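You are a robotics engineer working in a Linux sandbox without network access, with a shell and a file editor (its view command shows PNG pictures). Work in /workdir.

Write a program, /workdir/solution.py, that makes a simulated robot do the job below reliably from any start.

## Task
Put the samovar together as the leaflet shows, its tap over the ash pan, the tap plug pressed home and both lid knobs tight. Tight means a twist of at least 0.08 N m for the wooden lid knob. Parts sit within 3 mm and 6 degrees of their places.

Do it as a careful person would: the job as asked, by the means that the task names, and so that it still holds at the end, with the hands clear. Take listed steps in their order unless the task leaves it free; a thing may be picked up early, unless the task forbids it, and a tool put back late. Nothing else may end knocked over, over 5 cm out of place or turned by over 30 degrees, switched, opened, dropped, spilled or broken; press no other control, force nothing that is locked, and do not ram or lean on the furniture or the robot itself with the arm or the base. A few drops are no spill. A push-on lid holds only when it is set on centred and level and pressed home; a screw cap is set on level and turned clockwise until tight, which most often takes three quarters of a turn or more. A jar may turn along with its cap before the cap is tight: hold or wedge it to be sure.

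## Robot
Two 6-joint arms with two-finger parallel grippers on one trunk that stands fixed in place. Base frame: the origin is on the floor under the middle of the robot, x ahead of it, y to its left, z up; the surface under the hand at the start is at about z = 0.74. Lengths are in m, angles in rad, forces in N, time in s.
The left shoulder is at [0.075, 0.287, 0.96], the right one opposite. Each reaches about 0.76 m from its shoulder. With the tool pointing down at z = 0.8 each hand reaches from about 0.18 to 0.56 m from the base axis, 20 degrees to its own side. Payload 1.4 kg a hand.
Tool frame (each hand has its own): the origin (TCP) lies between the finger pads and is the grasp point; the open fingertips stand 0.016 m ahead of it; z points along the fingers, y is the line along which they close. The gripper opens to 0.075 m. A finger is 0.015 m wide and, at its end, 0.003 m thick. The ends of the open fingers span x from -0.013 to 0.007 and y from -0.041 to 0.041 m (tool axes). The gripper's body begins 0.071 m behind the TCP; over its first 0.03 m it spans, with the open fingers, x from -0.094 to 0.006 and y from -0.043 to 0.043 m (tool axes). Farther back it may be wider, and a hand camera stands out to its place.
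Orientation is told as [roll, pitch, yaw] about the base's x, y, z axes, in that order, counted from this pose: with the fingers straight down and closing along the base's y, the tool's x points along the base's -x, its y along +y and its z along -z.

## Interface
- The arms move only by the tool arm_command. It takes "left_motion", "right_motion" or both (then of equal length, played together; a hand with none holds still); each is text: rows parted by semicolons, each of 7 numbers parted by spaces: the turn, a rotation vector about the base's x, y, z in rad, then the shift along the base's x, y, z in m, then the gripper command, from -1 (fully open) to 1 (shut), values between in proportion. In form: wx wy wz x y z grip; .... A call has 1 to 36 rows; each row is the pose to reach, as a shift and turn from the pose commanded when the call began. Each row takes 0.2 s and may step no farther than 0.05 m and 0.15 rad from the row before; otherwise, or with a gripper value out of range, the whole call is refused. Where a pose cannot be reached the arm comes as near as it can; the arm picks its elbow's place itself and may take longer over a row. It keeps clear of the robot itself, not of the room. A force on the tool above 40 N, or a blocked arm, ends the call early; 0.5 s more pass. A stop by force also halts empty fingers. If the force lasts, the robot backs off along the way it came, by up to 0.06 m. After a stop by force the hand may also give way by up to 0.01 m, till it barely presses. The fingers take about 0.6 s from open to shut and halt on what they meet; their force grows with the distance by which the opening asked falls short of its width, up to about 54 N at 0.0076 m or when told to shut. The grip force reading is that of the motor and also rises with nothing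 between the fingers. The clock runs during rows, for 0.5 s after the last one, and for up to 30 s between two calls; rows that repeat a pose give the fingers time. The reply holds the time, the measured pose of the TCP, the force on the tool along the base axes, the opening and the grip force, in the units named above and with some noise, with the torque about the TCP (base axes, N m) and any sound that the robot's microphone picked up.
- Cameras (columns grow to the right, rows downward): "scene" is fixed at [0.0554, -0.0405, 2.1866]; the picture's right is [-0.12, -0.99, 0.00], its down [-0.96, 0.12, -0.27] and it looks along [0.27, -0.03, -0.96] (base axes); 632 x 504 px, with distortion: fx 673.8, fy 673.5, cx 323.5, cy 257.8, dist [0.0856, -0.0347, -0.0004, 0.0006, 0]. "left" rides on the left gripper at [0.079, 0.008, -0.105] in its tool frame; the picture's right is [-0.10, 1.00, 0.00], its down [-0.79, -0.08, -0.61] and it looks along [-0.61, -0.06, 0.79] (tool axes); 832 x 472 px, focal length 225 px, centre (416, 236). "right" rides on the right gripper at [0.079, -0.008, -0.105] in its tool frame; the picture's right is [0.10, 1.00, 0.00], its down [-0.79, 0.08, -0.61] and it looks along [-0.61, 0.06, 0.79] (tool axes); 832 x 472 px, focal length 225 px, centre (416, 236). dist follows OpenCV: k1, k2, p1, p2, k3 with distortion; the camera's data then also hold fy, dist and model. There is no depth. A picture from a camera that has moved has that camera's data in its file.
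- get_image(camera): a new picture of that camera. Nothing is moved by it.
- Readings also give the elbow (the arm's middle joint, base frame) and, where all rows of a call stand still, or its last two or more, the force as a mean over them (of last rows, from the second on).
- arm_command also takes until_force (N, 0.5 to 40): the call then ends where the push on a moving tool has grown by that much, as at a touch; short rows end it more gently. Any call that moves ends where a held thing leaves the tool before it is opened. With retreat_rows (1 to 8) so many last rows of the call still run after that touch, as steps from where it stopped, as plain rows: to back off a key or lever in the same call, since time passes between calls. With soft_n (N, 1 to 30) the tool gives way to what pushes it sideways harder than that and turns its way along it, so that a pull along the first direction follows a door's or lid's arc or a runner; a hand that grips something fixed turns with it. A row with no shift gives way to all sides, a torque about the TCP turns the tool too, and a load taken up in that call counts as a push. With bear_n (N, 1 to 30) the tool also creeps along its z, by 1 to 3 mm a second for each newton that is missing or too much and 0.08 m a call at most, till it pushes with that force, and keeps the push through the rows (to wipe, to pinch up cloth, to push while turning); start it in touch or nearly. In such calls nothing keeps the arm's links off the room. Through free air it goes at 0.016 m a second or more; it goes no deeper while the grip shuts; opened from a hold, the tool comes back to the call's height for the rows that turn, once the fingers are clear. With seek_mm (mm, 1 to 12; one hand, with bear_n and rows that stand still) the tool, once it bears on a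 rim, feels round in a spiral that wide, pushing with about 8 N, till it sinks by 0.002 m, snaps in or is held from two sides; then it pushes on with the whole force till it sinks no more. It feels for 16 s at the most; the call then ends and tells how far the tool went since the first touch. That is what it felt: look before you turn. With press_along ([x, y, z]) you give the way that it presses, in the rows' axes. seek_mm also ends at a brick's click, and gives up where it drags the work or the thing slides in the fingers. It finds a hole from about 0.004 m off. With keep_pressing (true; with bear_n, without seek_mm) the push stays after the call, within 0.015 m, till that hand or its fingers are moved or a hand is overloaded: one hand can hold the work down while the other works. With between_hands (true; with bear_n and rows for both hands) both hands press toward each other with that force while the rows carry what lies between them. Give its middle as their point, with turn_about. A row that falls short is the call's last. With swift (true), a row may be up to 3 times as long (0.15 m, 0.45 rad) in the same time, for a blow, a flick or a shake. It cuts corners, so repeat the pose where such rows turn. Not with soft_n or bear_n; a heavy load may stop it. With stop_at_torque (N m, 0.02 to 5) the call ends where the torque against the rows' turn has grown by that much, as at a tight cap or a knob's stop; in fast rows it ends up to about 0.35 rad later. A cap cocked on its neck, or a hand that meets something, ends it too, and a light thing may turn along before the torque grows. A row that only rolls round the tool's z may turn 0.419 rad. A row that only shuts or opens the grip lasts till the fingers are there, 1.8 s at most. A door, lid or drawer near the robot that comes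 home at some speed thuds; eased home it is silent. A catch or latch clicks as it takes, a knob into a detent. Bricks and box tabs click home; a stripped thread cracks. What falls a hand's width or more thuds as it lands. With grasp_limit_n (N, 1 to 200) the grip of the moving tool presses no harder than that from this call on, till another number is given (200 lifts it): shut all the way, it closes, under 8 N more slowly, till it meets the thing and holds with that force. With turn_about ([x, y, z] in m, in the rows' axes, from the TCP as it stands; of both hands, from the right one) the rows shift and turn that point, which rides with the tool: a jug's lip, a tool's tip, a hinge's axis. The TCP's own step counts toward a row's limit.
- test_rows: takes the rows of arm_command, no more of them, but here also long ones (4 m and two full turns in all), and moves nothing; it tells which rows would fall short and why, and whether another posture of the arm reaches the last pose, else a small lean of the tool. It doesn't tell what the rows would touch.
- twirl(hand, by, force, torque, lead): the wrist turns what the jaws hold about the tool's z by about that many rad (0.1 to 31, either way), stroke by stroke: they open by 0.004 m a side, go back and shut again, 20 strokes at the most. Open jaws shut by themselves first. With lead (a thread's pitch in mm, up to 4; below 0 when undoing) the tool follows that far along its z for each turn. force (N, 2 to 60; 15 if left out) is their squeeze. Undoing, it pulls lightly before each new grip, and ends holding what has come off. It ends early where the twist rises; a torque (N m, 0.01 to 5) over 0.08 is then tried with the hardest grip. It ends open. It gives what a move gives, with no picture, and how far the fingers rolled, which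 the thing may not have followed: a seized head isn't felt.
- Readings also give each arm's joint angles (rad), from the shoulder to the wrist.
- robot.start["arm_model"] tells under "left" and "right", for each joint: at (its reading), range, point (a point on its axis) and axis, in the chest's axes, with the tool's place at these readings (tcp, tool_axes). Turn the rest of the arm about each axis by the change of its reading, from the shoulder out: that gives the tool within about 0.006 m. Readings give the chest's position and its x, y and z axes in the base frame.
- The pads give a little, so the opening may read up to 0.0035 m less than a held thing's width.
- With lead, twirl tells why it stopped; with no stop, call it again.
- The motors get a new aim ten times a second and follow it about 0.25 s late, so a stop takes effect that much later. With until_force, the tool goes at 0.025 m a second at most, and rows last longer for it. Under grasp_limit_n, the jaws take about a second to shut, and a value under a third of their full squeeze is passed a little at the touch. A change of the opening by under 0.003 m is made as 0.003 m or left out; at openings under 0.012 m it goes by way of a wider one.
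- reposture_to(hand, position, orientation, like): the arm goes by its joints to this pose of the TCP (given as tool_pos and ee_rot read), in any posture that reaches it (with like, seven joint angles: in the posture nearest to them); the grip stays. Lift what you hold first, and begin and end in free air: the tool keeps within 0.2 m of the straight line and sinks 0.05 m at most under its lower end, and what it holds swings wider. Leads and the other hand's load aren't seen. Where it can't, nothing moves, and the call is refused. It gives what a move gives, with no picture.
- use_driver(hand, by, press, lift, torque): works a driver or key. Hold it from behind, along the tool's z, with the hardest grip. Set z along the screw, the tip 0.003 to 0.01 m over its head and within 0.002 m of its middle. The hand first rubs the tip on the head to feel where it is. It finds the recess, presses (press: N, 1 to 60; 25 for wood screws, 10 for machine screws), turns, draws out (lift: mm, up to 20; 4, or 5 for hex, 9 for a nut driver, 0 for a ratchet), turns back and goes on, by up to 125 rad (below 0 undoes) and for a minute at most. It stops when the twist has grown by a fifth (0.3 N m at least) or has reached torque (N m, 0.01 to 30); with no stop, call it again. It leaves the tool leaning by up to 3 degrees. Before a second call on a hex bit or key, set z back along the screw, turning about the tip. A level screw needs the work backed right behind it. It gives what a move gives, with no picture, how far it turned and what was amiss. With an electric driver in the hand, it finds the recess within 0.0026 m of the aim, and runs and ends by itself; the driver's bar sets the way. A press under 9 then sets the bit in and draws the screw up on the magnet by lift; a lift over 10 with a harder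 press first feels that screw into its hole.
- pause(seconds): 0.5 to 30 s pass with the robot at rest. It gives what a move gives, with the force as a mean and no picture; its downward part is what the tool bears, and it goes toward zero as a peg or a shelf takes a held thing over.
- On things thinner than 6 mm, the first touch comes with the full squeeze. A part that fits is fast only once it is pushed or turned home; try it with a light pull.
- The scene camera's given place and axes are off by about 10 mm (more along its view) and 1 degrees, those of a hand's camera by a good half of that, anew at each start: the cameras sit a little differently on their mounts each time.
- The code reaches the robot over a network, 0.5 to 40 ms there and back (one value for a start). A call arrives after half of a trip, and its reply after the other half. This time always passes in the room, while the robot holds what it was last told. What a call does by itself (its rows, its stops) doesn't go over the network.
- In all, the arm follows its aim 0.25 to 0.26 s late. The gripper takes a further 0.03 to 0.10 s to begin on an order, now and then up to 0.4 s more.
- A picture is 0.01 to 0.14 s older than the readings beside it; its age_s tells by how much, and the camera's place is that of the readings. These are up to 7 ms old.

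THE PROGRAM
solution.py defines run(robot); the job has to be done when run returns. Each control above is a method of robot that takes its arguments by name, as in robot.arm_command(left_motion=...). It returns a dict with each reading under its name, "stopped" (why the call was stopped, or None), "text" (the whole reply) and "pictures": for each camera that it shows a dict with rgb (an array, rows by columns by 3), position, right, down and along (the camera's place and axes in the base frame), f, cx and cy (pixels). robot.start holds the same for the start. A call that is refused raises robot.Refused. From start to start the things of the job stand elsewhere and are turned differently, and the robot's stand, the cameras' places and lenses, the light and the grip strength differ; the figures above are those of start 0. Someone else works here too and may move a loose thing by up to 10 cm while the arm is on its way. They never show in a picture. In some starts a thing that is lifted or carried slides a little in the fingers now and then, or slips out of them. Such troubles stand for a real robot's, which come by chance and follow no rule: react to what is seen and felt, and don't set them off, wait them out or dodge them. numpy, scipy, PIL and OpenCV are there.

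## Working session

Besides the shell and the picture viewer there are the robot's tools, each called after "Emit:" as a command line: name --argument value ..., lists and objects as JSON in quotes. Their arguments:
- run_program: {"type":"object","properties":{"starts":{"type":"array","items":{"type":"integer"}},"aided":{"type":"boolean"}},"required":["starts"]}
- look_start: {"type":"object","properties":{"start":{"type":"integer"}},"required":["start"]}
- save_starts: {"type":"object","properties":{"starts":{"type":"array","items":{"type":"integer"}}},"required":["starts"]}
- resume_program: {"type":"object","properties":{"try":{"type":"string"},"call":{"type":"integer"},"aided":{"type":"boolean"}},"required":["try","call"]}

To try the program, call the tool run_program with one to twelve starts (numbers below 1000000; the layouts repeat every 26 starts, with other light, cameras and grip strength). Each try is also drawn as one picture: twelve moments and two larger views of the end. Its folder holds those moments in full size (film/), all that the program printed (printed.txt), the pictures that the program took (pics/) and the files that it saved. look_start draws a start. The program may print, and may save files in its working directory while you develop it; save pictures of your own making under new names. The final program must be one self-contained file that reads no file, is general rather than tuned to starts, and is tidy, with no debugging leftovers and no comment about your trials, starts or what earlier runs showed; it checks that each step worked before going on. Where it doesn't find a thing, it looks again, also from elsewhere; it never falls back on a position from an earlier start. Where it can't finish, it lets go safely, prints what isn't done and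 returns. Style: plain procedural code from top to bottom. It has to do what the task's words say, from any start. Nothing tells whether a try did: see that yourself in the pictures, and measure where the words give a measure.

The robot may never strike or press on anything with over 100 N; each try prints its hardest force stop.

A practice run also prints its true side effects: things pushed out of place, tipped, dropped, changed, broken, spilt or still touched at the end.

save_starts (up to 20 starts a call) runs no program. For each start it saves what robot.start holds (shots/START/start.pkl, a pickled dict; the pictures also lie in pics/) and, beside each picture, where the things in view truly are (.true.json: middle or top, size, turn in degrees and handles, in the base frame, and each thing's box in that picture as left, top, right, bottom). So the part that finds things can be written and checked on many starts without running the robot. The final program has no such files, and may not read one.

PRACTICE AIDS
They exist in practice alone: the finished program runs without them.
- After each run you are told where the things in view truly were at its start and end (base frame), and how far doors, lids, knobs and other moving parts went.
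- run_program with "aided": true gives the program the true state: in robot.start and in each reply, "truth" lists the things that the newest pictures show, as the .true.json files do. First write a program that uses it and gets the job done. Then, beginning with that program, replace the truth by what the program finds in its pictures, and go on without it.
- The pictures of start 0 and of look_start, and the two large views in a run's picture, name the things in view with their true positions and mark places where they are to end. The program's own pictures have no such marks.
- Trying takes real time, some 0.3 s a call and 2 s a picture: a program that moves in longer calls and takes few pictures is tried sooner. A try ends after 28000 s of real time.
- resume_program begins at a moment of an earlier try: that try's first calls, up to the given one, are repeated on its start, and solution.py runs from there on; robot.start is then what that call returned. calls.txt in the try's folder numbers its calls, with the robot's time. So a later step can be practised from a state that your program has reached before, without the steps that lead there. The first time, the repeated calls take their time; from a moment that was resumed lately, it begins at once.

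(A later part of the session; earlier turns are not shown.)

```bash
cd /workdir/dev; cat src/z_run.py; cat src/i_handle.py
```

```text
def begin(robot):
    S.robot = robot
    S.x, S.P = np.zeros(6 * len(KEYS)), np.zeros((6 * len(KEYS), 6 * len(KEYS)))
    S.parent, S.offset, S.mount, S.gain, S.drive, S.arm, S.view = {}, {}, {}, {}, {}, {}, {}
    S.fast, S.turned, S.edge, S.dice = set(), dict.fromkeys(KNOBS, 0), 0.16, np.random.default_rng(0)
    S.done, S.seat_costs, S.focus, S.missed = [], {}, None, dict.fromkeys(SHAPES, 0)
    for hand in SIDE:
        for kind, spread in ARM_DOUBT.items():
            doubt((hand, kind), spread)
        S.drive[hand] = SimpleNamespace(opening=OPEN, carry=0.0, mass=0.0, friction=np.zeros(6), lag_doubt=0.003 ** 2 * np.eye(13))
        reset_aim(hand, read_pose(robot.start, hand), 0.001)
        S.arm[hand] = read_arm(robot.start, hand)
    for hand in SIDE:
        make_view(hand, robot.start["pictures"][hand]["rgb"])


def free_hand(hand):
    """After trouble: puts down what a hand carries, and lets go of what stands by itself."""
    name, drive = held_by(hand), S.drive[hand]
    if name in KNOBS and "lid" in S.done and norm(off_seat(name)[:3, 3]) < 0.005:
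        set_in_seat(name)
    elif name and S.arm[hand].opening < 0.6 * drive.way.width:
        near = name != "firebox" and norm(off_seat(name)[:2, 3]) < 0.01
        (set_in_seat if near else set_on_table)(name)
        S.missed[name] = 2
    elif name:
        if name != "firebox" and norm(off_seat(name)[:3, 3]) < STEPS[name].depth + 0.02:
            follow(hand, line_to_seat(hand, name, way_out(name, STEPS[name].depth + 0.025)), carry=1, free=False)
        lay_down(hand, name)
    if drive.opening == 0:
        open_and_leave(hand, 0.008)


def restore_firebox():
    """Finds the firebox if it has been pushed off, and brings it back to the site."""
    if S.missed["firebox"] > 1:
        yaw = yaw_of(where("firebox"))
        find_again("firebox")
        turn = yaw - yaw_of(where("firebox"))
        S.offset["firebox"] = S.offset["firebox"] @ spin(turn - wrap(turn, np.pi / 2))
    for _ in range(2):
        if norm(off_seat("firebox")[:3, 3]) > 0.02 or abs(yaw_of(off_seat("firebox"))) > 0.2:
            move_once("firebox")


def persist(name, aside=False):
    """Sees one step through, or gets a part out of the way, with new tries after trouble."""
    S.focus, S.failed = name, []
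    checkpoint(name)  # DEV
    for S.attempt in range(12):
        try:
            if S.parent[name] in SIDE and name == "plug" and 0.002 < S.arm[S.parent[name]].opening < 0.01:
                assemble(S.parent[name], name, nearest_seat(name))  # it cannot stand on the table
            for hand in SIDE:
                free_hand(hand)
                if S.attempt and where(hand)[0, 3] > 0.22:
                    rise(hand)
            for other in SHAPES:
                if S.missed[other] > 1 and not is_on(other) and other not in S.done:
                    find_again(other)
            if name in ("pan", "grate", "boiler") and "firebox" in S.done and not is_on(name):
                restore_firebox()
            if is_on(name) and name not in S.fast:
                see_in_place(name)
                refit(name)
            if not is_on(name) and not move_once(name, aside) and not aside:
                continue
            if not aside:
                verify(name)
            return
        except Trouble as trouble:
            print(f"Trying again, since {trouble}.")
            note("TROUBLE", trouble)  # DEV
            DEV.troubles = getattr(DEV, "troubles", 0) + 1; assert DEV.troubles < 7  # DEV
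    raise Trouble(f"the {name} could not be put in its place")


def run(robot):
    begin(robot)
    try:
        survey()
        compare()  # DEV
        for name in choose_site():
            persist(name, aside=True)
        for name in list(STEPS)[len(S.done):]:
            persist(name)
            S.done.append(name)
    except Trouble as trouble:
        print(f"Stopping, since {trouble}. Not done:", ", ".join(name for name in STEPS if name not in S.done))
    for step, hand in product((free_hand, park), SIDE):
        try:
            step(hand)
        except Trouble as trouble:
            print(f"The {hand} hand is not clear, since {trouble}.")


# ---------------------------------------------------------------- picking up and putting down

def line_to(hand, T, pace=0.04):
    """Rows that take the tool straight to a pose nearby."""
    now = where(hand)
    shares = np.linspace(0, 1, 6)[1:, None]
    poses = pose(rot(shares * rvec(T @ inv(now))) @ now[:3, :3], now[:3, 3] + shares * (T - now)[:3, 3])
    return glide([S.arm[hand].q, *np.clip(joints_for(hand, poses), LOWEST + 0.02, HIGHEST - 0.02)], pace)


def centre_in_jaws(hand, name, way):
    """Tells the filter that the shut jaws have centred and squared a part."""
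    T = inv(where(hand)) @ where(name)
    across, heading = T[1, :3], np.cross(way.T[:3, 1], [0, 0, 1])
    H = np.array([[*across, *np.cross(way.point, across)], [0, 0, 0, *np.cross([0, 0, 1], across)], [0, 0, 0, *np.cross(heading, across)]])
    miss = -np.array([apply(T, way.point[None])[0, 1], across[2], across @ heading])
    constrain(name, hand, H, miss, [0.0004, 0.012, 0.012 if way.flat else 1])


def loosen(name, slip, pitch):
    """A held part may have slid along the pads and turned between them."""
    lever = adjoint(inv(S.offset[name]) @ PADS)
    S.P[SLOT[name], SLOT[name]] += lever @ np.diag([slip, slip / 5, slip, pitch / 5, pitch, pitch / 5]) ** 2 @ lever.T


def follow_slide(views, name):
    """Goes with a part that has plainly slid or turned between the fingers. Lesser slides are left to a watching camera."""
    drive = S.drive[S.parent[name]]

    def rate(offset):
        S.offset[name] = offset
        fits = [fit_part(view, name, *expect(view, name)[:2]) for view in views]
        return sum(f.score * (1 - 0.005 * f.surprise ** 2) for f in fits if f)

    for _ in range(3):
        before, held_fast = (S.x.copy(), S.P.copy(), dict(S.offset)), rate(S.offset[name])
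        loosen(name, 0.0008 if held_fast > 0.3 * len(views) else 0.004, 0.025)
        doubt(name, [0, 0, 0.003, 0, 0, 0])
        pitches = np.radians(np.arange(-20, 21, 4))
        candidates = PADS @ spin(pitches, (0, 1, 0)) @ inv(PADS) @ S.offset[name]
        S.offset[name] = candidates[np.argmax([rate(candidate) for candidate in candidates] - 0.3 * np.abs(pitches))]
        for view in views:
            track(view, [name])
        T = inv(before[2][name]) @ S.offset[name]; note("slide", name, held_fast, rate(S.offset[name]), drive.margin, T[:3, 3] * 1000, np.degrees(rvec(T)))  # DEV
        if rate(S.offset[name]) < max(held_fast + drive.margin, 0.33 * len(views)):
            S.x, S.P, S.offset = before
            break
        drive.margin = 0.04
    for view in views[:-1]:
        loosen(name, 0.0002, 0.005 if drive.margin > 0.1 else 0.012)
        track(view, [name])


def check_hold(hand, *cameras):
    """Takes pictures and makes sure of the part in a hand."""
    name, way = held_by(hand), S.drive[hand].way
    if S.arm[hand].opening < 0.6 * way.width:
        raise Trouble(f"the {name} slipped out")
    seen = look(*cameras, hand)
    follow_slide([S.view[camera] for camera in (*cameras, hand)], name)
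    note("hold", name, S.arm[hand].opening * 1000, (way.T @ S.offset[name])[:3, 3] * 1000, np.degrees(rvec(way.T @ S.offset[name])), "tilt", np.degrees(tilt_of(where(name))), "z", (where(name)[2, 3] - TABLE) * 1000, "mass", S.drive[hand].mass)  # DEV
    return seen


def finger_room(name):
    """How much wider than a part the fingers open; the boiler leaves little room by the plug and the knobs."""
    return 0.008 if name in ("plug", *KNOBS) and is_on(name) else 0.022


def shut(hand, name):
    set_grip(hand, 0)
    note("grip", name, S.arm[hand].opening * 1000, S.drive[hand].way.width * 1000, DEV.last[hand + "_grasp_force"])  # DEV
    if not -0.0045 < S.arm[hand].opening - S.drive[hand].way.width < 0.003 or S.arm[hand].opening < 0.0005:
        raise Trouble(f"the fingers missed the {name}")


def take_hold(hand, name, way):
    """Brings the fingers round a part and shuts them."""
    drive, over = S.drive[hand], way.top - way.low
    planned = squared(where(name))
    drive.opening, drive.way, drive.margin = min(way.width + finger_room(name), OPEN), way, 0.125
    travel(hand, joints_for(hand, shift(z=max(over + 0.02, RISE)) @ planned @ way.T))
    if S.parent[name] == "table":
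        doubt(name, [0.002, 0.002, 0, 0, 0, 0.04])
    else:
        unsettle(S.parent[name], 0.001, 0.06 if name in KNOBS else 0.01)
    if not look(hand).get(name) or norm((where(name) - planned)[:3, 3]) > 0.015:
        S.missed[name] = 2
        raise Trouble(f"the {name} is not where it was")
    for height, slack in (over + 0.006, min(0.003, (drive.opening - way.width) / 5)), (0, 0.0015):
        follow(hand, line_to(hand, shift(z=height) @ squared(where(name)) @ way.T), free=height > 0)
        look(hand)
        if S.missed[name] and S.parent[name] in ("table", "block"):
            S.missed[name] = 2
            raise Trouble(f"the {name} has been moved")
        for _ in range(3):
            if not steer(hand, where(hand) @ PADS, shift(z=height) @ squared(where(name)) @ way.T @ PADS,
                         [slack, slack, 0.003 if height else 0.0015, 0.02, 0.02, 0.05], free=height > 0):
                break
    shut(hand, name)


def pick(hand, name, way):
    drive = S.drive[hand]
    park(OTHER[hand])
    take_hold(hand, name, way)
    doubt(name, [0.001, 0.001, 0.0003, 0.012, 0.012, 0.03])
    centre_in_jaws(hand, name, way)
    look(hand)
    if S.missed[name] or norm((where(name) @ way.T @ PADS - where(hand) @ PADS)[:2, 3]) > 0.005:
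        raise Trouble(f"the {name} moved as the fingers shut")
    hand_over(name, hand)
    drive.mass, drive.lag_doubt[12], drive.lag_doubt[:, 12] = STEPS[name].mass, 0, 0
    drive.lag_doubt[12, 12] = (0.12 * STEPS[name].mass) ** 2
    follow(hand, line_to(hand, shift(z=RISE) @ where(hand), 0.025), carry=1)
    check_hold(hand)


def bear(hand, force):
    """Stops carrying, and presses down with this force where the hand is."""
    return follow(hand, [S.arm[hand].q] * 3, carry=0, push=(0, 0, -force), free=False)


def open_and_leave(hand, room):
    way = S.drive[hand].way
    bear(hand, 0)
    set_grip(hand, max(way.width, S.arm[hand].opening) + room)
    follow(hand, line_to(hand, shift(z=way.top - way.low + 0.018) @ where(hand)))


def set_on_table(name):
    T = where(name)
    declare(name, "table", shift(*T[:2, 3], TABLE) @ spin(yaw_of(T)), standing(0.003, 0.05))


def put_down(hand, name, spot):
    travel(hand, joints_for(hand, shift(z=RISE) @ spot @ inv(S.offset[name])))
    check_hold(hand)
    follow(hand, line_to(hand, shift(z=0.008) @ spot @ inv(S.offset[name])))
    steer(hand, where(name), shift(z=0.008) @ spot, [0.005, 0.005, 0.004, 0.03, 0.03, 0.06])
    path = line_to(hand, shift(z=spot[2, 3] - 0.003 - where(name)[2, 3]) @ where(hand), 0.012)
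    follow(hand, path, carry=np.linspace(1, 0.7, len(path)), free=False)
    note("down", name, (where(name)[2, 3] - TABLE) * 1000, np.degrees(tilt_of(where(name))))  # DEV
    bear(hand, 1)
    set_on_table(name)
    open_and_leave(hand, 0.02)
    if tilt_of(spot) > 0.3 or not look(hand).get(name):
        rise(hand)
        find_again(name)


def lay_down(hand, name):
    """Puts what a hand holds on a free spot of the table."""
    park(OTHER[hand])
    spots, costs, q = lay_costs(hand, name, inv(S.offset[name]))
    best = np.argsort(costs + 0.5 * norm(q - S.arm[hand].q, axis=1))[:80]
    if not np.isfinite(costs).any():
        raise Trouble(f"there is no room to put the {name} down")
    put_down(hand, name, spots[best[np.argmax(clearance(hand, q[best], OPEN, ["table"]) > 0.0025)]])


# ---------------------------------------------------------------- fitting the parts together

def nearest_seat(name):
    """A part's seat, turned as near to the part as its symmetry allows."""
    seat = seat_of(name)
    turn = yaw_of(inv(seat) @ where(name))
    return seat @ spin(turn - wrap(turn, SHAPES[name].period or 1e-6))


def off_seat(name):
    return inv(nearest_seat(name)) @ where(name)


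def line_to_seat(hand, name, offset, pace=0.02):
    return line_to(hand, nearest_seat(name) @ offset @ inv(S.offset[name]), pace)


def set_in_seat(name):
    step, play = STEPS[name], 0.0001 if name in KNOBS else 0.001
    turn = wrap(yaw_of(inv(where(step.parent)) @ where(name)), SHAPES[name].period or 1e-6)
    declare(name, step.parent, step.seat @ spin(turn), [play, play, .002, .015, .015, .03])


def settle(name):
    """Tells the filter that a part sits level at the height of its seat."""
    T = off_seat(name)
    constrain(name, S.parent[name], np.eye(6)[2:5], -np.r_[T[2, 3], rvec(T)[:2]], [0.0001, 0.002, 0.002])


def unsettle(name, shifted=0.0005, turned=0.01):
    """A part and those under it may have moved a little in their seats."""
    if name != "table":
        doubt(name, [shifted, shifted, 0.0001, 0.001, 0.001, turned])
        unsettle(S.parent[name], shifted / 2, turned / 2)


def enter(hand, name, watchers, aside=np.eye(4)):
    """Lines a part up just before its seat and takes it in by one joint alone, which keeps its way true."""
    step, joint = STEPS[name], int(name != "pan")
    for _ in range(6):
        entry = nearest_seat(name) @ way_out(name, step.depth) @ aside
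        out = entry[:3, :3] @ way_out(name, 1)[:3, 3]
        q = joints_for(hand, entry @ inv(S.offset[name]))
        sweep = jacobian(hand, q, (entry @ step.mouth)[:3, 3])[:3, joint]
        inward = -np.eye(6)[joint] / (out @ sweep)
        wanted = tool_at(S.arm[hand], q - 0.005 * inward) @ S.offset[name]
        if not steer(hand, where(name) @ step.mouth, wanted @ step.mouth, [0.0009] * 3 + [0.025, 0.025, 0.03], 0.0025 * inward):
            break
        check_hold(hand, *watchers)
    versus(name, step.parent)  # DEV
    gap = out @ ((where(name) - entry) @ step.mouth)[:3, 3]
    follow(hand, glide([S.arm[hand].q, S.arm[hand].q + (gap + (0.005 if joint else 0.007)) * inward], 0.012), free=False)
    note("entered", off_seat(name)[:3, 3] * 1000)  # DEV


def check_firebox(seen):
    if seen.get("firebox") is False and "boiler" not in S.done:
        S.missed["firebox"] = 2
        raise Trouble("the firebox has been moved")


def lifts_lid(hand, watchers, hung):
    """Tells whether the lid still has the pose hung against the hand, rather than sitting on the boiler."""
    lead, offset = 0, S.offset["lid"]
    for view in map(picture, (*watchers, hand)):
        for sign, S.offset["lid"] in (1, inv(where("boiler")) @ where(hand) @ hung), (-1, offset):
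            fitted = fit_part(view, "lid", *expect(view, "lid")[:2])
            lead += sign * fitted.score * (1 - 0.005 * fitted.surprise ** 2) if fitted else 0
            note("pull", view.arm.hand, sign, fitted and (round(fitted.score, 2), round(fitted.surprise, 1)), (S.offset["lid"] - offset)[:3, 3] * 1000)  # DEV
    return lead > 0


def lower_in(hand, name, watchers):
    step = STEPS[name]
    for _ in range(4):
        enter(hand, name, watchers)
        x, y = (inv(nearest_seat(name)) @ where("lid"))[:2, 3] / 2 if name == "crown" else (0, 0)  # it rests on the lid
        follow(hand, line_to_seat(hand, name, shift(x, y, -0.002), 0.015), free=False)
        bear(hand, 3)
        unsettle(step.parent)
        look(*watchers, hand)
        versus(name, step.parent)  # DEV
        if off_seat(name)[2, 3] < max(0.5 * step.depth, 0.0042):
            return
        down, hung = where(hand), inv(where(hand)) @ where(step.parent)
        follow(hand, line_to_seat(hand, name, shift(z=step.depth + (0.015 if name in KNOBS else 0.008))), carry=1, free=False)
        if name in KNOBS and lifts_lid(hand, watchers, hung):  # so the thread has caught
            follow(hand, line_to(hand, shift(z=-0.003) @ down, 0.012), free=False)
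            bear(hand, 3)
            unsettle("lid", 0.001, 0.03)
            return
        S.drive[hand].margin = 0.06
        check_firebox(check_hold(hand, *watchers))
    raise Trouble(f"the {name} does not go in")


def slide_in(hand, name, watchers):
    def push_to(y, z, force):
        follow(hand, line_to_seat(hand, name, shift(0, y, z)), free=False, push=force * seat_of(name)[:3, 1])
        unsettle("firebox", 0.002, 0.025)
        check_firebox(look(*watchers, hand))
        versus(name, "firebox")  # DEV
        return off_seat(name)[1, 3] > y - 0.01

    for x, z in np.array([(0, 2.5), (0, 4.2), (0, 0.8), (1.8, 2.5), (-1.8, 2.5)]) / 1000:
        enter(hand, name, watchers, shift(x, 0, z))
        if push_to(-0.082, 0.002, 0.7) and push_to(-0.06, 0.002, 0.7) and push_to(-0.004, 0.001, 0) and push_to(0.003, 0, 1.5):
            if off_seat(name)[1, 3] > -0.004:
                return
        follow(hand, line_to_seat(hand, name, shift(y=-0.108, z=0.002)), free=False)
        S.drive[hand].margin = 0.06
        check_firebox(check_hold(hand, *watchers))
    raise Trouble("the pan does not go in")


def press_plug(hand):
    """Presses the plug home while the other hand holds the boiler down by its far rim."""
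    if S.drive[hand].way.width > 0.01:
        raise Trouble("the plug has to be held by its faces to be pressed")
    helper = OTHER[hand]
    q = joints_for(helper, where("boiler") @ np.array([way.T for way in RIM_GRASPS]))
    costs = (awkwardness(q) + [0.5 * way.slant + 15 * abs((way.T @ PADS)[0, 3]) for way in RIM_GRASPS]
             + 100 * np.maximum(0.05 - arm_gap(helper, *arm_balls(helper, q, 0.025), S.arm[hand].q), 0))
    note("rim", costs.min(), costs.argmin(), arm_gap(helper, *arm_balls(helper, q, 0.025), S.arm[hand].q)[costs.argmin()] * 1000)  # DEV
    take_hold(helper, "boiler", RIM_GRASPS[costs.argmin()])
    heard = ""
    for who, force in (helper, 8), (hand, 15), (helper, 19), (hand, 26), (hand, 35), (hand, 15), (helper, 8), (hand, 3):
        if force < 30 or "snap" not in heard:
            heard += bear(who, force)["text"]
            note("press", who, force, off_seat("plug")[:3, 3] * 1000, DEV.last[who + "_force"], "snap" in heard)  # DEV
    open_and_leave(helper, 0.02)


def stroke_range(hand, name, start):
    """The clockwise turns between which the hand can swing round a knob."""
    turns = start + np.arange(-42, 43) * 0.1
    low, high = (over_knob(hand, where(name)[:3, 3], turns, lift) for lift in (0, 0.021))
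    free = ((leeway(low) > 0.09) & (leeway(high) > 0.04) & (high[:, 2] > -1.15) & (np.abs(low[42, 5] + turns - start) < np.pi)
            & (shelf_gap(*arm_balls(hand, low, 0.035)) > 0.03))
    free = np.r_[np.cumprod(free[41::-1])[::-1], 1, np.cumprod(free[43:])] > 0
    ends = turns[free & (clearance(hand, low, 0.035, [name, "lid"]) > 0.004)]
    return ends.min(initial=start), ends.max(initial=start)


def screw(hand, name):
    """Turns a knob down its stud, stroke by stroke, till it is so tight that it drags the lid round against the arm."""
    park(OTHER[hand])
    lid, stud = shift(*where("lid")[:3, 3]) @ spin(yaw_of(nearest_seat("lid"))), STEPS[name].seat[:3, 3]
    turn, drag = -yaw_of(where(hand) @ DOWN), -yaw_of(off_seat("lid"))
    first, last = stroke_range(hand, name, turn)
    note("range", np.degrees([first, turn, last]))  # DEV
    while S.turned[name] < 2 * FREE_TURN and last - first > 0.25:
        if turn > last - 0.1:
            set_grip(hand, 0.031)
            path = over_knob(hand, where(name)[:3, 3], np.r_[turn, np.linspace(turn, first, 16)], np.r_[0.01, [0.021] * 16])
            follow(hand, [*glide([S.arm[hand].q, *path[:2]], 0.04), *glide(path[1:], 0.125)])
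            unsettle("lid", 0.001, 0.05)
            doubt(name, [0, 0, 0.0012, 0, 0, 0])
            look(hand)
            turn, drag = first, -yaw_of(inv(lid) @ where("lid"))
            set_grip(hand, 0.035)
            follow(hand, glide([S.arm[hand].q, *over_knob(hand, where(name)[:3, 3], turn, np.array([0.015, 0]))], 0.03))
            note("regrip", (where(hand) @ PADS - where(name))[:3, 3] * 1000); versus("lid", "boiler")  # DEV
            shut(hand, name)
        near_end = S.turned[name] > FREE_TURN - 0.1
        swing = min(last - turn, 0.16 if near_end else FREE_TURN - S.turned[name])
        shares = np.linspace(0, 1, int(swing / 0.2) + 2)[1:]
        path = over_knob(hand, apply(lid @ spin(drag * (shares - 1)), stud[None])[:, 0], turn + swing * shares)
        S.turned[name] += swing
        follow(hand, glide([S.arm[hand].q, *path], 0.11), push=(0, 0, -3.5 if near_end else -1.5), free=False)
        turn, before = turn + swing, drag
        drag = -np.arctan((inv(lid) @ where(hand) @ PADS)[1, 3] / stud[0])
        S.offset["lid"] = S.offset["lid"] @ spin(before - drag)
        note("stroke", np.degrees(S.turned[name]), np.degrees(drag), (path[-1, 5] - S.arm[hand].q[5]) * 1000, DEV.last[hand + "_wrist_torque"][2]); tell(name, "lid", "boiler", camera=hand)  # DEV
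        if drag > max(0.17, before + 0.03) or path[-1, 5] - S.arm[hand].q[5] > 0.03:
            unsettle("lid", 0.0015, 0.07)
            return
    raise Trouble(f"the {name} does not get tight")


def post_watcher(hand, name):
    """Brings the free hand's camera to where it sees a part go in. Gives the hands that watch."""
    step = STEPS[name]
    mouth = shift(0, -0.06, 0.02) if name == "pan" else shift(z=step.depth) @ step.mouth
    size = {"pan": 0.035, "boiler": 0.045}.get(name, np.clip(S.drive[hand].way.width / 2, 0.016, 0.03))
    busy = joints_for(hand, shift(z=[0, 0.04]) @ nearest_seat(name) @ inv(S.offset[name]))
    goal = vantage(OTHER[hand], (seat_of(name) @ mouth)[:3, 3], size, 0.19, 0.35,
                   [camera_frame(S.arm[hand])[0][:3, 3]], busy=busy)
    take_post(OTHER[hand], goal)
    return [] if goal is None else [OTHER[hand]]


def make_fast(hand, name):
    """Presses or screws a part that is in its seat, where that is called for, and lets go of it."""
    if name == "pan" and off_seat(name)[1, 3] < -0.002:
        follow(hand, line_to(hand, seat_of(name) @ shift(y=0.003) @ S.drive[hand].way.T), free=False, push=1.5 * seat_of(name)[:3, 1])
        doubt(name, [0, 0.005, 0, 0, 0, 0])
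    if name == "plug":
        press_plug(hand)
    if name in KNOBS:
        screw(hand, name)
    S.fast.add(name)
    open_and_leave(hand, min(finger_room(name), 0.016))


def assemble(hand, name, seat):
    step, lift = STEPS[name], name == "pan"
    travel(hand, joints_for(hand, seat @ way_out(name, step.depth + 0.02) @ shift(z=0.01 * lift) @ inv(S.offset[name])))
    check_hold(hand)
    watchers = post_watcher(hand, name)
    check_hold(hand, *watchers)
    follow(hand, line_to_seat(hand, name, way_out(name, step.depth + 0.007) @ shift(z=0.002 * lift), 0.025))
    check_firebox(check_hold(hand, *watchers))
    (slide_in if name == "pan" else lower_in)(hand, name, watchers)
    set_in_seat(name)
    make_fast(hand, name)


def look_over(name, sideways=False):
    """Looks at the samovar, at the height of a part, from its front and its back, or else from its sides.

    Tells which parts are seen in place.
    """
    target = np.r_[where("firebox")[:2, 3], apply(where(name), SHAPES[name].middle)[0, 2]]
    for hand in sorted(SIDE, key=lambda hand: norm(where(hand)[:3, 3] - target)):
        goal = vantage(hand, target, 0.075, 0.24, 0.55, [target + S.site[:3, int(sideways)]])
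        take_post(hand, goal)
    unsettle(name, 0.001)
    seen = look(*SIDE)
    for other in ["firebox"] if name == "firebox" else filter(is_on, TURNABLE):
        turn = best_turn(other, [(view, expect(view, other)[0]) for view in S.view.values()],
                         np.radians(np.arange(-45, 46)))
        S.offset[other] = S.offset[other] @ spin(turn)
        doubt(other, standing(0, 0.015))
    for view in S.view.values():
        seen.update({other: True for other, there in track(view, ["firebox", *filter(is_on, STEPS)]).items() if there})
    note("unseen", [other for other in STEPS if is_on(other) and not seen.get(other)])  # DEV
    for other in filter(is_on, STEPS): versus(other, STEPS[other].parent)  # DEV
    return seen


def way_in_seat(name):
    """The hand and the grasp for a part that is on the samovar."""
    costs = [both_costs(name, T, True) for T in (squared(where(name)), nearest_seat(name))]
    total = np.array([costs[0][hand] + costs[1][hand] for hand in SIDE])
    if total.min() == np.inf:
        raise Trouble(f"no hand can get at the {name}")
    return list(SIDE)[total.min(1).argmin()], STEPS[name].ways[total.min(0).argmin()]


def refit(name):
    """Takes a part that is on the samovar, but not as it should be, and fits it anew."""
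    hand, way = way_in_seat(name)
    if name in ("pan", "plug", *KNOBS):
        park(OTHER[hand])
        take_hold(hand, name, way)
        make_fast(hand, name)
    else:
        pick(hand, name, way)
        assemble(hand, name, nearest_seat(name))


def true_up(name):
    """Turns a part back in its seat where it has been dragged round."""
    for attempt in range(4):
        if abs(yaw_of(off_seat(name))) < min(0.04 + 0.01 * (attempt + S.attempt), 0.085):
            return
        note("askew", name, np.degrees(yaw_of(off_seat(name))))  # DEV
        hand, way = way_in_seat(name)
        park(OTHER[hand])
        take_hold(hand, name, way)
        hand_over(name, hand)
        try:
            for _ in range(3):
                turn = -yaw_of(off_seat(name))
                if abs(turn) > 0.015:
                    follow(hand, line_to_seat(hand, name, spin(0.012 * np.sign(turn)), 0.03), carry=0, free=False)
        finally:
            set_in_seat(name)
            settle(name)
        open_and_leave(hand, 0.014)
        look_over(name)
    raise Trouble(f"the {name} stays askew")


def sits(name):
    T = off_seat(name)
    if name == "firebox":
        return norm(T[:3, 3]) < 0.012 + 0.005 * S.attempt and abs(yaw_of(T)) < 0.12
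    return norm(T[:2, 3]) < 0.004 and T[2, 3] < 0.003 and tilt_of(T) < 0.07


def see_in_place(name):
    if not any(look_over(name, sideways).get(name) for sideways in (False, True)):
        set_on_table(name)
        S.missed[name] = 2
        raise Trouble(f"the {name} is not seen in its place")


def verify(name):
    """Makes sure that a part is in its place, and that none under it has been turned."""
    note("placed", name)  # DEV
    if name in ("firebox", *KNOBS, "teapot", "cap") or not (look(*SIDE).get(name) and sits(name)):
        see_in_place(name)
    versus(name, STEPS[name].parent)  # DEV
    if not sits(name):
        S.fast.discard(name)
        raise Trouble(f"the {name} does not sit right")
    settle(name)
    if name == "firebox":
        S.site = squared(where(name))
    for other in filter(is_on, reversed(TURNABLE)):
        if other == name or not is_on("crown") or abs(yaw_of(off_seat(other))) > 0.1:
            true_up(other)


def move_once(name, aside=False):
    """Takes a part to its place, or to a spot from which it gets there. True in the first case."""
    if tilt_of(where(name)) > TIPPED:
        hand, way, seat = plan_righting(name)
        S.failed.append((hand, way))
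        pick(hand, name, way)
        S.failed = []
        if seat is None:
            lay_down(hand, name)
        else:
            assemble(hand, name, seat)
        return seat is not None
    for _ in range(12):
        hand, way, place, final = plan(name, aside)
        S.failed.append((hand, way))
        if not meets_body(hand, [where(name) @ way.T, place @ way.T]):
            break
    pick(hand, name, way)
    if final and name != "firebox":
        assemble(hand, name, place)
    else:
        put_down(hand, name, place)
    S.failed = []
    return final
```

```bash
cd /workdir/dev; cat src/h_plan.py; cat src/g_survey.py
```

```text
# ---------------------------------------------------------------- choosing grasps and places

def grasps(width, low, top, slants, headings=range(0, 360, 15), y=0, around=0):
    """Ways to hold a part (mm, degrees): across this width, with the fingertips past the height top down to low."""
    ways = []
    for heading, slant in np.radians(list(product(headings, slants))):
        point = np.array([0, y, low + 6 * (np.cos(slant) + np.copysign(np.sin(slant), np.cos(slant)))]) / 1000
        T = spin(np.radians(around)) @ shift(*point) @ spin(heading) @ spin(-slant, (0, 1, 0)) @ DOWN @ inv(PADS)
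        ways.append(SimpleNamespace(T=T, point=point, width=width / 1000, low=low / 1000, top=top / 1000,
                                    slant=slant, heading=heading, flat=len(headings) == 2))
    return ways


def part(parent, seat, depth, mass, ways, mouth=(0, 0, 0)):
    """A step: what a part goes on, where (mm), how deep it goes in, its mass, its grasps and its point that enters first."""
    return SimpleNamespace(parent=parent, seat=shift(*np.array(seat) / 1000), depth=depth / 1000, mass=mass,
                           ways=ways, mouth=shift(*np.array(mouth) / 1000))


SLANTS = (-38, -20, 0, 12, 24, 34, 43, 48)
STEPS = {
    "firebox": part("table", (0, 0, 0), 0, 1.1, grasps(68.4, 45.5, 56, (0, 12, 24, 34, 43, 50, 56))),
    "pan": part("firebox", (0, -22.8, 14.3), 98, 0.08,
                grasps(17, 6, 24, (25, 34, 43), (90, 270), -55) + grasps(61.4, 4, 24, (0, 15, 30, 42), (90, 270), 2), (0, 60, 10)),
    "grate": part("firebox", (0, 0, 44), 12, 0.06, grasps(11.6, 8, 21, SLANTS)),
    "boiler": part("firebox", (0, 0, 44), 12, 0.68,
                   grasps(44, 146, 172, (0, 12, 24, 34, 44, 54, 62, 70)) + grasps(44, 156, 172, (0, 15, 30))),
    "plug": part("boiler", (0, -93.8, 48), 19.4, 0.02, grasps(5.5, 34, 50, (0, 10, 20, 30, 40, 48), (0, 180))),
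    "lid": part("boiler", (0, 0, 129), 35, 0.15, grasps(55, 11.5, 22, (0, 12, 24, 34, 42, 48)), (0, 0, 8)),
    "knob 1": part("lid", (-56, 0, 10), 6.2, 0.01, grasps(23.8, 9, 22, SLANTS)),
    "knob 2": part("lid", (56, 0, 10), 6.2, 0.01, grasps(23.8, 9, 22, SLANTS)),
    "crown": part("boiler", (0, 0, 151), 21, 0.05, grasps(60, 22, 38, SLANTS)),
    "teapot": part("crown", (0, 0, 28), 10, 0.15, grasps(53.6, 67, 77, (10, 20, 28, 35, 42, 50))),
    "strainer": part("teapot", (0, 0, 47), 30, 0.02, grasps(55.2, 27, 33, (-38, -20, 10, 20, 28, 35, 42, 48))),
    "cap": part("teapot", (0, 0, 73), 7, 0.03, grasps(13.3, 17, 29, (-38, -20, 10, 20, 28, 35, 42, 48)))}
RIM_GRASPS = [way for around in (0, -12, 12, -24, 24) for way in grasps(3.5, 118, 135, (0, 12, 24, 34), (0, 180), 66.2, around)]
KNOBS = ("knob 1", "knob 2")
# Where a fallen part can be held: the width, how far along it the fingertips go, and the least and most slant.
ENDS = {"grate": [(56, 9, 95, 265)], "plug": [(26, 30, -85, 85)], "cap": [(53.2, 14.5, 95, 265)],
        "crown": [(60, 23, -85, 85), (50.8, 17, 105, 265)], "strainer": [(55.2, 25.5, -85, 85), (43, 17, 105, 265)],
        "teapot": [(53.6, 67, -50, 90), (48, 7.5, 130, 270)], **dict.fromkeys(KNOBS, [(23.8, 9, -85, 85), (23.8, 20, 95, 265)])}
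TURNABLE = ("boiler", "lid", "teapot")
FREE_TURN = 23.2  # so far a knob turns well before it meets the lid
RISE = 0.035


def seat_of(name):
    if name == "firebox":
        return S.site
    parent = STEPS[name].parent
    return (where(parent) if parent in S.done else seat_of(parent)) @ STEPS[name].seat


def is_on(name):
    return name in STEPS and S.parent.get(name) == STEPS[name].parent != "table"


def way_out(name, distance):
    """The shift, in a part's own axes, that draws it out of its seat."""
    return shift(y=-distance) if name == "pan" else shift(z=distance)


def awkwardness(q):
    cost = (0.8 * q[..., 4] ** 2 + 0.08 * q[..., 5] ** 2 + 2 * np.exp(-leeway(q) / 0.1)
            + 6 * np.minimum(q[..., 2] + 0.5, 0) ** 2)
    return np.where((leeway(q) > 0.06) & (q[..., 2] > -1.08), cost, np.inf)


def reach_costs(hand, name, T, away=shift(z=RISE)):
    """The cost of each grasp of a part that is at T and goes on by away. A heavy part must not bend the arm too far."""
    ways = STEPS[name].ways
    tools = np.array([T, T @ away])[..., None, :, :] @ np.array([way.T for way in ways])
    slants, lows = np.array([(way.slant, way.low - ways[0].low) for way in ways]).T
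    reach = norm(tools[0, ..., :2, 3] - [0.06, 0.3 * SIDE[hand]], axis=-1)
    bend = STEPS[name].mass * (0.33 * reach ** 2 + 0.08 * np.sin(slants) ** 2)
    return awkwardness(joints_for(hand, tools)).max(0) + np.maximum(0.7 * slants, -3 * slants) + 30 * lows + 50 * np.maximum(bend - 0.125, 0)


def over_knob(hand, places, turns, lift=0.0):
    """Postures with the hand upright over a knob, turned clockwise by so much. Lifted far out, it leans to spare the wrist."""
    outward = places[..., :2] - [0.06, 0.3 * SIDE[hand]]
    lean = np.clip(200 * (norm(outward, axis=-1) - 0.38), 0, 6) * lift
    level = pose(rot(lean[..., None] * (unit(outward) @ [[0, -1, 0], [1, 0, 0]])), places)
    return joints_for(hand, shift(z=0.018 + lift) @ level @ spin(-turns) @ DOWN @ inv(PADS))


def fitting_cost(hand, name, T):
    """The cost of a seat at T: the arm should swing the pan straight in, and the wrist a knob through its middle."""
    if name == "pan":
        outward = (T @ shift(y=-0.04))[:2, 3] - [0.06, 0.3 * SIDE[hand]]
        return 3 / max(abs(unit(outward) @ T[:2, 0]), 0.05) - 3
    if name in KNOBS:
        q = over_knob(hand, T[:3, 3], np.arange(0, 2 * np.pi, 0.1), 0.021)
        return 3 * np.abs(q[leeway(q) > 0.07, 5]).min(initial=9)
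    return 0


def grasp_costs(hand, name, T, seated=False):
    """The same, with a dear price on grasps that come close to other things."""
    step = STEPS[name]
    away = way_out(name, step.depth + 0.015) if seated else shift(z=RISE)
    costs = reach_costs(hand, name, T, away)
    if seated:
        costs[[way.slant < 0 for way in step.ways]] = np.inf
    if seated and name in ("plug", *KNOBS):
        costs += [5 * way.slant if way.slant < (0.4 if name == "plug" else 0.1) else np.inf for way in step.ways]
    if seated and name == "pan":
        costs[[way.heading > np.pi for way in step.ways]] = np.inf
    before = S.parent[name], S.offset[name]
    S.parent[name], S.offset[name] = "table", T
    for width in {way.width for way in step.ways}:
        some = [i for i, way in enumerate(step.ways) if way.width == width and costs[i] < np.inf]
        for U in (T, T @ away) if some else ():
            q = joints_for(hand, U @ np.array([step.ways[i].T for i in some]))
            gap = clearance(hand, q, min(width + (0.002 if seated else 0.022), OPEN), [name, "table", "block", *[step.parent] * seated], parked(OTHER[hand]))
            costs[some] += np.where(gap > 0.0045, np.exp(-gap / 0.006), np.inf)
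            costs[some] += 20 * np.maximum(0.04 - shelf_gap(*arm_balls(hand, q, width, (15, -60))), 0)
    S.parent[name], S.offset[name] = before
    return costs + (fitting_cost(hand, name, T) if seated else 0)


def alike(name):
    """The turns that leave a part looking the same."""
    return np.arange(0, 2 * np.pi - 0.01, SHAPES[name].period or np.pi / 12)


def turned_costs(name, costs):
    """The costs of each grasp when the part is turned by each of these turns."""
    count = len(alike(name))
    return np.array([np.roll(costs, -k * costs.shape[-1] // count, -1) for k in range(count)])


def best_grasp(name, here, there):
    """Cost, hand, grasp and added turn of the best way to take a part from one place to another."""
    total = np.array([here[hand] + turned_costs(name, there[hand]) for hand in SIDE])
    hand, turn, way = np.unravel_index(total.argmin(), total.shape)
    return total.min(), list(SIDE)[hand], STEPS[name].ways[way], spin(alike(name)[turn])


def both_costs(name, T, seated=False):
    return {hand: grasp_costs(hand, name, T, seated) for hand in SIDE}


def site_gap(site, points, with_pan):
    """How far points are from the room that the samovar takes, and the run of its pan."""
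    p = apply(inv(site), points)[..., :2]
    run = norm(np.maximum(np.abs(p - [0, -0.11]) - [0.04, 0.11], 0), axis=-1)
    return np.minimum(norm(p, axis=-1) - 0.095, run if with_pan else np.inf).min(-1)


def free_spots(name):
    """Poses on the table where a part can be put down, and a cost for being hemmed in there."""
    x, y = np.mgrid[0.27:0.52:0.04, -0.42:0.5:0.04].reshape(2, -1, 1)
    spots = (shift(x, y, TABLE) @ spin(np.arange(0, SHAPES[name].period or 0.1, np.pi / 6))).reshape(-1, 4, 4)
    points = apply(spots, SHAPES[name].points * [1, 1, 0] + [0, 0, 0.002])
    gap = room_around(points, np.zeros(1), [other for other in S.parent if not rides_on(other, name)])
    gap = np.min([gap, points[..., 0].min(-1) - S.edge, 0.62 - points[..., 0].max(-1)], 0)  # the leaflet stands behind
    if name != "firebox":
        gap = np.minimum(gap, site_gap(S.site, points, "pan" not in S.done) - 0.02)
    return spots[gap > 0.018], np.exp(-gap[gap > 0.018] / 0.02)


def lay_costs(hand, name, hold):
    """Poses on the table, as upright as this hold allows, in which a part can be let go. Gives them, costs and postures.

    What cannot stand up yet has to lie handy for a grasp that leans toward its top. The plug can only lie flat.
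    """
    leans = np.radians(np.arange(-175, 180, 5))
    poses = grounded(name, spin(leans, unit(hold[:3, 1] * [1, 1, 0])))
    tips = np.vstack([finger_section(1, 0, z) for z in (15.5, 1.1, -70)])
    gaps = np.minimum(apply(poses @ hold, tips)[..., 2].min(1) + 0.001,
                      (apply(poses @ hold, HAND_BALLS[:, :3])[..., 2] - HAND_BALLS[:, 3]).min(1))
    prices = 4 * np.abs(np.abs(leans) - np.pi / 2 * (name == "plug")) + 3000 * np.maximum(-gaps, 0)
    spots, costs = free_spots(name)
    spots = (spots[:, None] @ spin(alike(name))).reshape(-1, 4, 4) @ poses[prices.argmin()]
    q = joints_for(hand, spots @ hold)
    costs = 3 * np.repeat(costs, len(alike(name))) + 2 * (spots[:, 0, 3] < max(S.edge + 0.07, 0.3))
    if tilt_of(poses[prices.argmin()]) > TIPPED:
        toward_top = shift(spots[:, 0, 3], spots[:, 1, 3], TABLE) @ spin(np.arctan2(spots[:, 1, 2], spots[:, 0, 2]))
        tools = toward_top @ shift(0.04, 0, 0.03) @ spin(0.65, (0, 1, 0)) @ spin([[0], [np.pi]]) @ DOWN
        room = room_around(apply(tools, HAND_BALLS[:, :3]), HAND_BALLS[:, 3], [other for other in S.parent if other != name])
        again = np.min([awkwardness(joints_for(each, tools)) for each in SIDE], 0) + 100 * (0.05 - room)
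        costs = costs + np.minimum(again.min(0), 8)
    return spots, costs + prices.min() + awkwardness(q), q


def righting_grasps(name):
    """Ways to hold a fallen part with the jaws level and the fingertips clear of the table."""
    T, ways = where(name), []
    headings = np.degrees(np.arctan2(T[2, 1], T[2, 0])) + np.arange(0, 360, 180 if tilt_of(T) < 2.9 else 30)
    for width, low, least, most in ENDS[name]:
        for way in grasps(width, low, low, range(least, most + 1, 10), headings):
            tip = apply(T @ way.T, finger_section(1, 0, 15.5))[:, 2].min()
            way.low, way.top, way.flat = max(tip, TABLE + 0.0005), apply(T, SHAPES[name].points)[:, 2].max(), False
            way.T = inv(T) @ shift(z=way.low - tip) @ T @ way.T
            ways += [way] * int(way.low - tip < 0.006)
    return ways


def plan_righting(name):
    """Hand and grasp with which a fallen part gets most nearly upright, and its seat if it is the plug and gets there."""
    ways, options = righting_grasps(name), []
    for hand in SIDE:
        tools = where(name) @ np.array([way.T for way in ways])
        q = joints_for(hand, shift(z=[[0], [0.015], [0.05]]) @ tools)
        for way, postures in zip(ways, np.swapaxes(q, 0, 1)):
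            cost = awkwardness(postures).max() + sum(3 * np.exp(-norm(way.T - failed.T) ** 2 / 0.1) for _, failed in S.failed)
            opening, by_foot = min(way.width + 0.022, OPEN), way.slant > 1.6
            if cost < np.inf and clearance(hand, postures, opening, [name, "table", "block"], parked(OTHER[hand]),
                                           by_foot and name).min() > 0.0045:
                options.append((cost + lay_costs(hand, name, way.T)[1].min(initial=np.inf), hand, way, None))
                for seat in seat_of(name) @ spin(alike(name)) if name == "plug" else ():
                    there = joints_for(hand, shift(z=[0, 0.04]) @ seat @ way.T)
                    if clearance(hand, there, opening, [name, "boiler"], parked(OTHER[hand])).min() > 0.007:
                        options.append((cost + awkwardness(there).max() - 8, hand, way, seat))
    cost, hand, way, seat = min(options, key=lambda option: option[0], default=[np.inf] * 4)
    if cost == np.inf:
        raise Trouble(f"no hand can get at the fallen {name}")
    note("righting", name, cost, hand, way.width * 1000, np.degrees(way.slant), "hand tilt", 180 - np.degrees(tilt_of(where(name) @ way.T)), np.degrees(joints_for(hand, where(name) @ way.T)).round(), seat is not None)  # DEV
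    return hand, way, seat


def plan(name, aside):
    """Hand, grasp and place for a part's next move, and whether that is its seat or a spot on the way."""
    here = both_costs(name, squared(where(name)))
    for hand, failed in S.failed:
        here[hand] += [3 * np.exp(-norm(way.T - failed.T) ** 2 / 0.1) for way in STEPS[name].ways]
    there = S.seat_costs[name] if aside else both_costs(name, seat_of(name), name != "firebox")
    cost, hand, way, turn = best_grasp(name, here, there)
    least, best = np.inf if aside else cost - 2, (hand, way, seat_of(name) @ turn, True)
    if least > 2 and name != "plug":
        spots, costs = free_spots(name)
        reach = {hand: turned_costs(name, reach_costs(hand, name, spots)).min(0) for hand in SIDE}
        bounds = costs + sum(np.min([(reach[hand] + end[hand]).min(1) for hand in SIDE], 0) for end in (here, there))
        for i in np.argsort(bounds)[:40]:
            if bounds[i] + 0.8 < least:
                between = both_costs(name, spots[i])
                cost, hand, way, turn = best_grasp(name, here, between)
                cost += costs[i] + best_grasp(name, between, there)[0]
                if cost < least:
                    least, best = cost, (hand, way, spots[i] @ turn, False)
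    note("plan", name, least, best[0], np.degrees(best[1].slant), best[3], best[2][:2, 3] * 100, np.degrees(joints_for(best[0], where(name) @ best[1].T)).round(), np.degrees(joints_for(best[0], best[2] @ best[1].T)).round())  # DEV
    if least == np.inf:
        raise Trouble(f"no hand can bring the {name} to its place")
    return best


def loose_parts():
    return [name for name in STEPS if S.parent.get(name) == "table" and name != "firebox"]


def on_site(site):
    return [name for name in [*loose_parts(), "block"]
            if name in S.parent and site_gap(site, apply(where(name), SHAPES[name].points), True) < 0.012]


def carry_cost(here, there):
    """A rough cost of a step from each hand's costs at both ends, with a price on passing the part over."""
    return min(99, *[here[a].min() + there[b].min() + 1.5 * (a != b) for a, b in product(SIDE, SIDE)])


def rehearse(site, here):
    """Goes through the job in thought. Gives its cost at this site and the parts that would be in the way."""
    cost, blocking = 0, on_site(site)
    before = dict(S.parent), dict(S.offset)
    S.site = site
    for name in STEPS:
        near = name not in ["firebox", *blocking] and norm((where(name) - site)[:2, 3]) < 0.26
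        taking = both_costs(name, squared(where(name))) if near else here[name]
        blocking += [name] * int(near and min(costs.min() for costs in taking.values()) > 1.8)
        S.parent[name], S.offset[name] = "table", seat_of(name)
        S.seat_costs[name] = both_costs(name, where(name), name != "firebox")
        cost += carry_cost(here[name], S.seat_costs[name])
        if name == "plug":
            cost += min(best_grasp(name, taking, S.seat_costs[name])[0], 50)
    S.parent, S.offset = before
    return cost + sum(50 if name in ("block", "plug") else 1 for name in blocking), blocking


def choose_site():
    """Picks the place, within easy reach of both hands, where the samovar is to stand. Gives what is in the way."""
    sites = [shift(max(S.edge + 0.073, 0.28) + x, y, TABLE) @ spin(np.radians(turn))
             for x, y, turn in product((0, .013, .025, .045, .07), np.arange(-.14, .17, .02), (150, 165, 180, 195))]
    sites = [site for site in sites
             if (site @ shift(y=-0.19))[0, 3] > 0.275 and apply(site, SHAPES["firebox"].edges[:, :3])[:, 0].min() > S.edge + 0.011]
    here = {name: {hand: reach_costs(hand, name, squared(where(name))) for hand in SIDE} for name in STEPS}
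    guesses = []
    for S.site in sites:
        guesses.append(sum(50 if name == "block" else 1 for name in on_site(S.site)))
        for name in STEPS:
            there = {hand: reach_costs(hand, name, seat_of(name)) + fitting_cost(hand, name, seat_of(name)) for hand in SIDE}
            guesses[-1] += carry_cost(here[name], there)
    costs = np.full(len(sites), np.inf)
    for rank, i in enumerate(np.argsort(guesses)[:120]):
        if guesses[i] + min(0.3 * rank, 8) < costs.min():
            costs[i] = rehearse(sites[i], here)[0]
    cost, blocking = rehearse(sites[costs.argmin()], here)
    note("site", S.site[:2, 3] * 100, np.degrees(yaw_of(S.site)), cost, blocking)  # DEV
    return blocking


# ---------------------------------------------------------------- looking round

SURVEY = [(-.7, .27, 1.0, .7, 0), (-.6, .42, 1.0, .3, .3), (-.15, .47, 1.0, -.3, .55), (.2, .42, 1.0, -.1, .4),
          (.3, .33, 1.0, -1.3, .2), (.2, .25, 1.04, -.2, .3)]
LANDMARKS = ["lid", "grate", "block", "teapot", "firebox", "cap"]


def picture(hand):
    return make_view(hand, S.robot.get_image(camera=hand)["pictures"][hand]["rgb"])


def sweep(hand, jitter=0):
    """Pictures of the table from all over one arm's side."""
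    park(OTHER[hand])
    S.drive[hand].opening = OPEN
    views = []
    for stop in SURVEY + jitter * S.dice.uniform(-1, 1, (len(SURVEY), 5)) * [0.15, 0.02, 0.01, 0.3, 0.1]:
        q = inverse(hand, shift(z=np.arange(0, 0.2, 0.02)) @ tool_pose(hand, *stop))
        q = q[(leeway(q) > 0.02) & (clearance(hand, q, OPEN) > 0.025)]
        if len(q):
            take_post(hand, q[0])
        views.append(picture(hand))
        track(views[-1], S.parent)
        for name in LANDMARKS:
            if name not in S.parent and find(views[-1:], name, 0.45):
                doubt(name, standing(0.03, 0))
                track(views[-1], [name])
    return views


def survey():
    """Calibrates both arms on the plainest parts, then finds all parts."""
    first = min(SIDE, key=lambda hand: abs(where(hand)[1, 3]))
    views = sweep(first) + sweep(OTHER[first])
    S.edge = find_edge(views)
    S.parent.clear()
    for name in SHAPES:
        find(views, name, 0.15 if name == "plug" else 0.28)
    S.views = views  # DEV
    for name in SHAPES:
        if name not in S.parent:
            find_again(name)


def vantage(hand, target, size, distance, elevation, avoid, lowest=0.79, busy=()):
    """A free posture from which a hand's camera sees a ball of this size, or None.

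    It looks across the lines of sight from the eyes in avoid, and leaves the other arm room for the postures in busy.
    """
    stops = np.random.default_rng(1).uniform([-1.4, .19, lowest, -2, 0], [0.9, .58, max(target[2] + 0.22, 1.15), 2, 1.2], (40000, 5))
    q = inverse(hand, tool_pose(hand, *stops.T))
    q = q[(leeway(q) > 0.1) & (q[:, 2] > -0.9)]
    cameras = tool_at(S.arm[hand], q) @ S.mount[hand]
    corners = project(apply(inv(cameras), target + max(size, 0.03) * np.array(list(product((-1, 1), repeat=3)))))
    framed = np.flatnonzero((sample(clear_of_hands(hand, S.arm[hand].opening), corners) == 255).all(1))
    sight = cameras[:, :3, 3] - target
    cost = np.abs(norm(sight, axis=1) - distance) / 0.07 + ((np.arcsin(unit(sight)[:, 2]) - elevation) / 0.25) ** 2
    for eye in avoid:
        cost += 3 * (unit(sight) @ unit(eye - target)) ** 2 + 3 * (norm(cameras[:, :3, 3] - eye, axis=1) < 0.08)
    other = S.arm[OTHER[hand]]
    balls, radii = arm_balls(other.hand, other.q, other.opening)
    for some in framed[np.argsort(cost[framed])][:min(len(framed) // 20, 100) * 20].reshape(-1, 20):
        fronts = target + size * unit(unit(sight[some] * [1, 1, 0]) + unit(sight[some]))
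        lines = np.linspace(fronts, cameras[some, :3, 3], 20, axis=1)[:, 1:]
        gaps = [(norm(lines[:, :, None] - balls, axis=3) - radii).min((1, 2)) + 0.015, shelf_gap(lines, 0) + 0.02,
                clearance(hand, q[some], OPEN), *[arm_gap(hand, *arm_balls(hand, q[some], OPEN), posture) for posture in busy]]
        for i, front, gap in zip(some, fronts, np.min(gaps, 0)):
            bodies = ((SHAPES[name], inv(cameras[i]) @ where(name)) for name in S.parent)
            if gap > 0.025 and cast(bodies, apply(inv(cameras[i]), front[None]))[0][0] > 1:
                note("vantage", hand, norm(sight[i]), np.degrees(np.arcsin(unit(sight)[i, 2])), cost[i])  # DEV
                return q[i]
    return None


def take_post(hand, goal):
    """Brings a camera to a vantage, or as near to it as the arm gets. Without one, the arm parks."""
    try:
        travel(hand, parked(hand) if goal is None else goal)
    except Trouble as trouble:
        print(f"Looking from where the camera is, since {trouble}.")


def look(*hands):
    """Takes a picture with each hand. Tells of each standing part in sight if one of them shows it in its place."""
    seen = {}
    for hand in hands:
        S.view[hand] = picture(hand)
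        for name, there in track(S.view[hand], [name for name in S.parent if S.parent[name] not in SIDE]).items():
            seen[name] = there or seen.get(name, False)
    return seen


def rise(hand):
    """Lifts a hand straight up, over the height of all loose parts, as far as it is free to go."""
    q = joints_for(hand, shift(z=np.linspace(0, max(0.96 - where(hand)[2, 3], 0.025), 12)) @ where(hand))
    gaps = clearance(hand, q, S.arm[hand].opening)
    free = np.cumprod((leeway(q) > 0.02) & (gaps > min(gaps[0], 0.012) - 0.002)).sum()
    if free > 1 and norm(q[free - 1] - q[0]) > 0.03:
        follow(hand, glide(q[:free], 0.08))


def find_again(name):
    """Searches for a part round its last place, from several sides, and then on the whole table."""
    target = np.r_[where(name)[:2, 3], TABLE] if name in S.parent else None
    views, eyes = [], []

    def found(least):
        if name == "plug" or name == S.parent.get("plug"):
            find(views, "block", least)
            return find(views, "plug", least - 0.08, fallen=True)
        return find(views, name, least, fallen=True)

    for k in range(0 if target is None else 3):
        hand = "left" if target[1] > (0.25 if k % 2 else -0.25) else "right"
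        park(OTHER[hand])
        goal = vantage(hand, target, 0.08, 0.33, 0.9, eyes, 0.96)
        if goal is not None:
            take_post(hand, goal)
            look(hand)
            views.append(S.view[hand])
            eyes.append(camera_frame(S.arm[hand])[0][:3, 3])
            if len(views) > 1 and found(0.38):
                return
    views += sweep("left", 1) + sweep("right", 1)
    if not found(0.3):
        raise Trouble(f"the {name} was not found")
```

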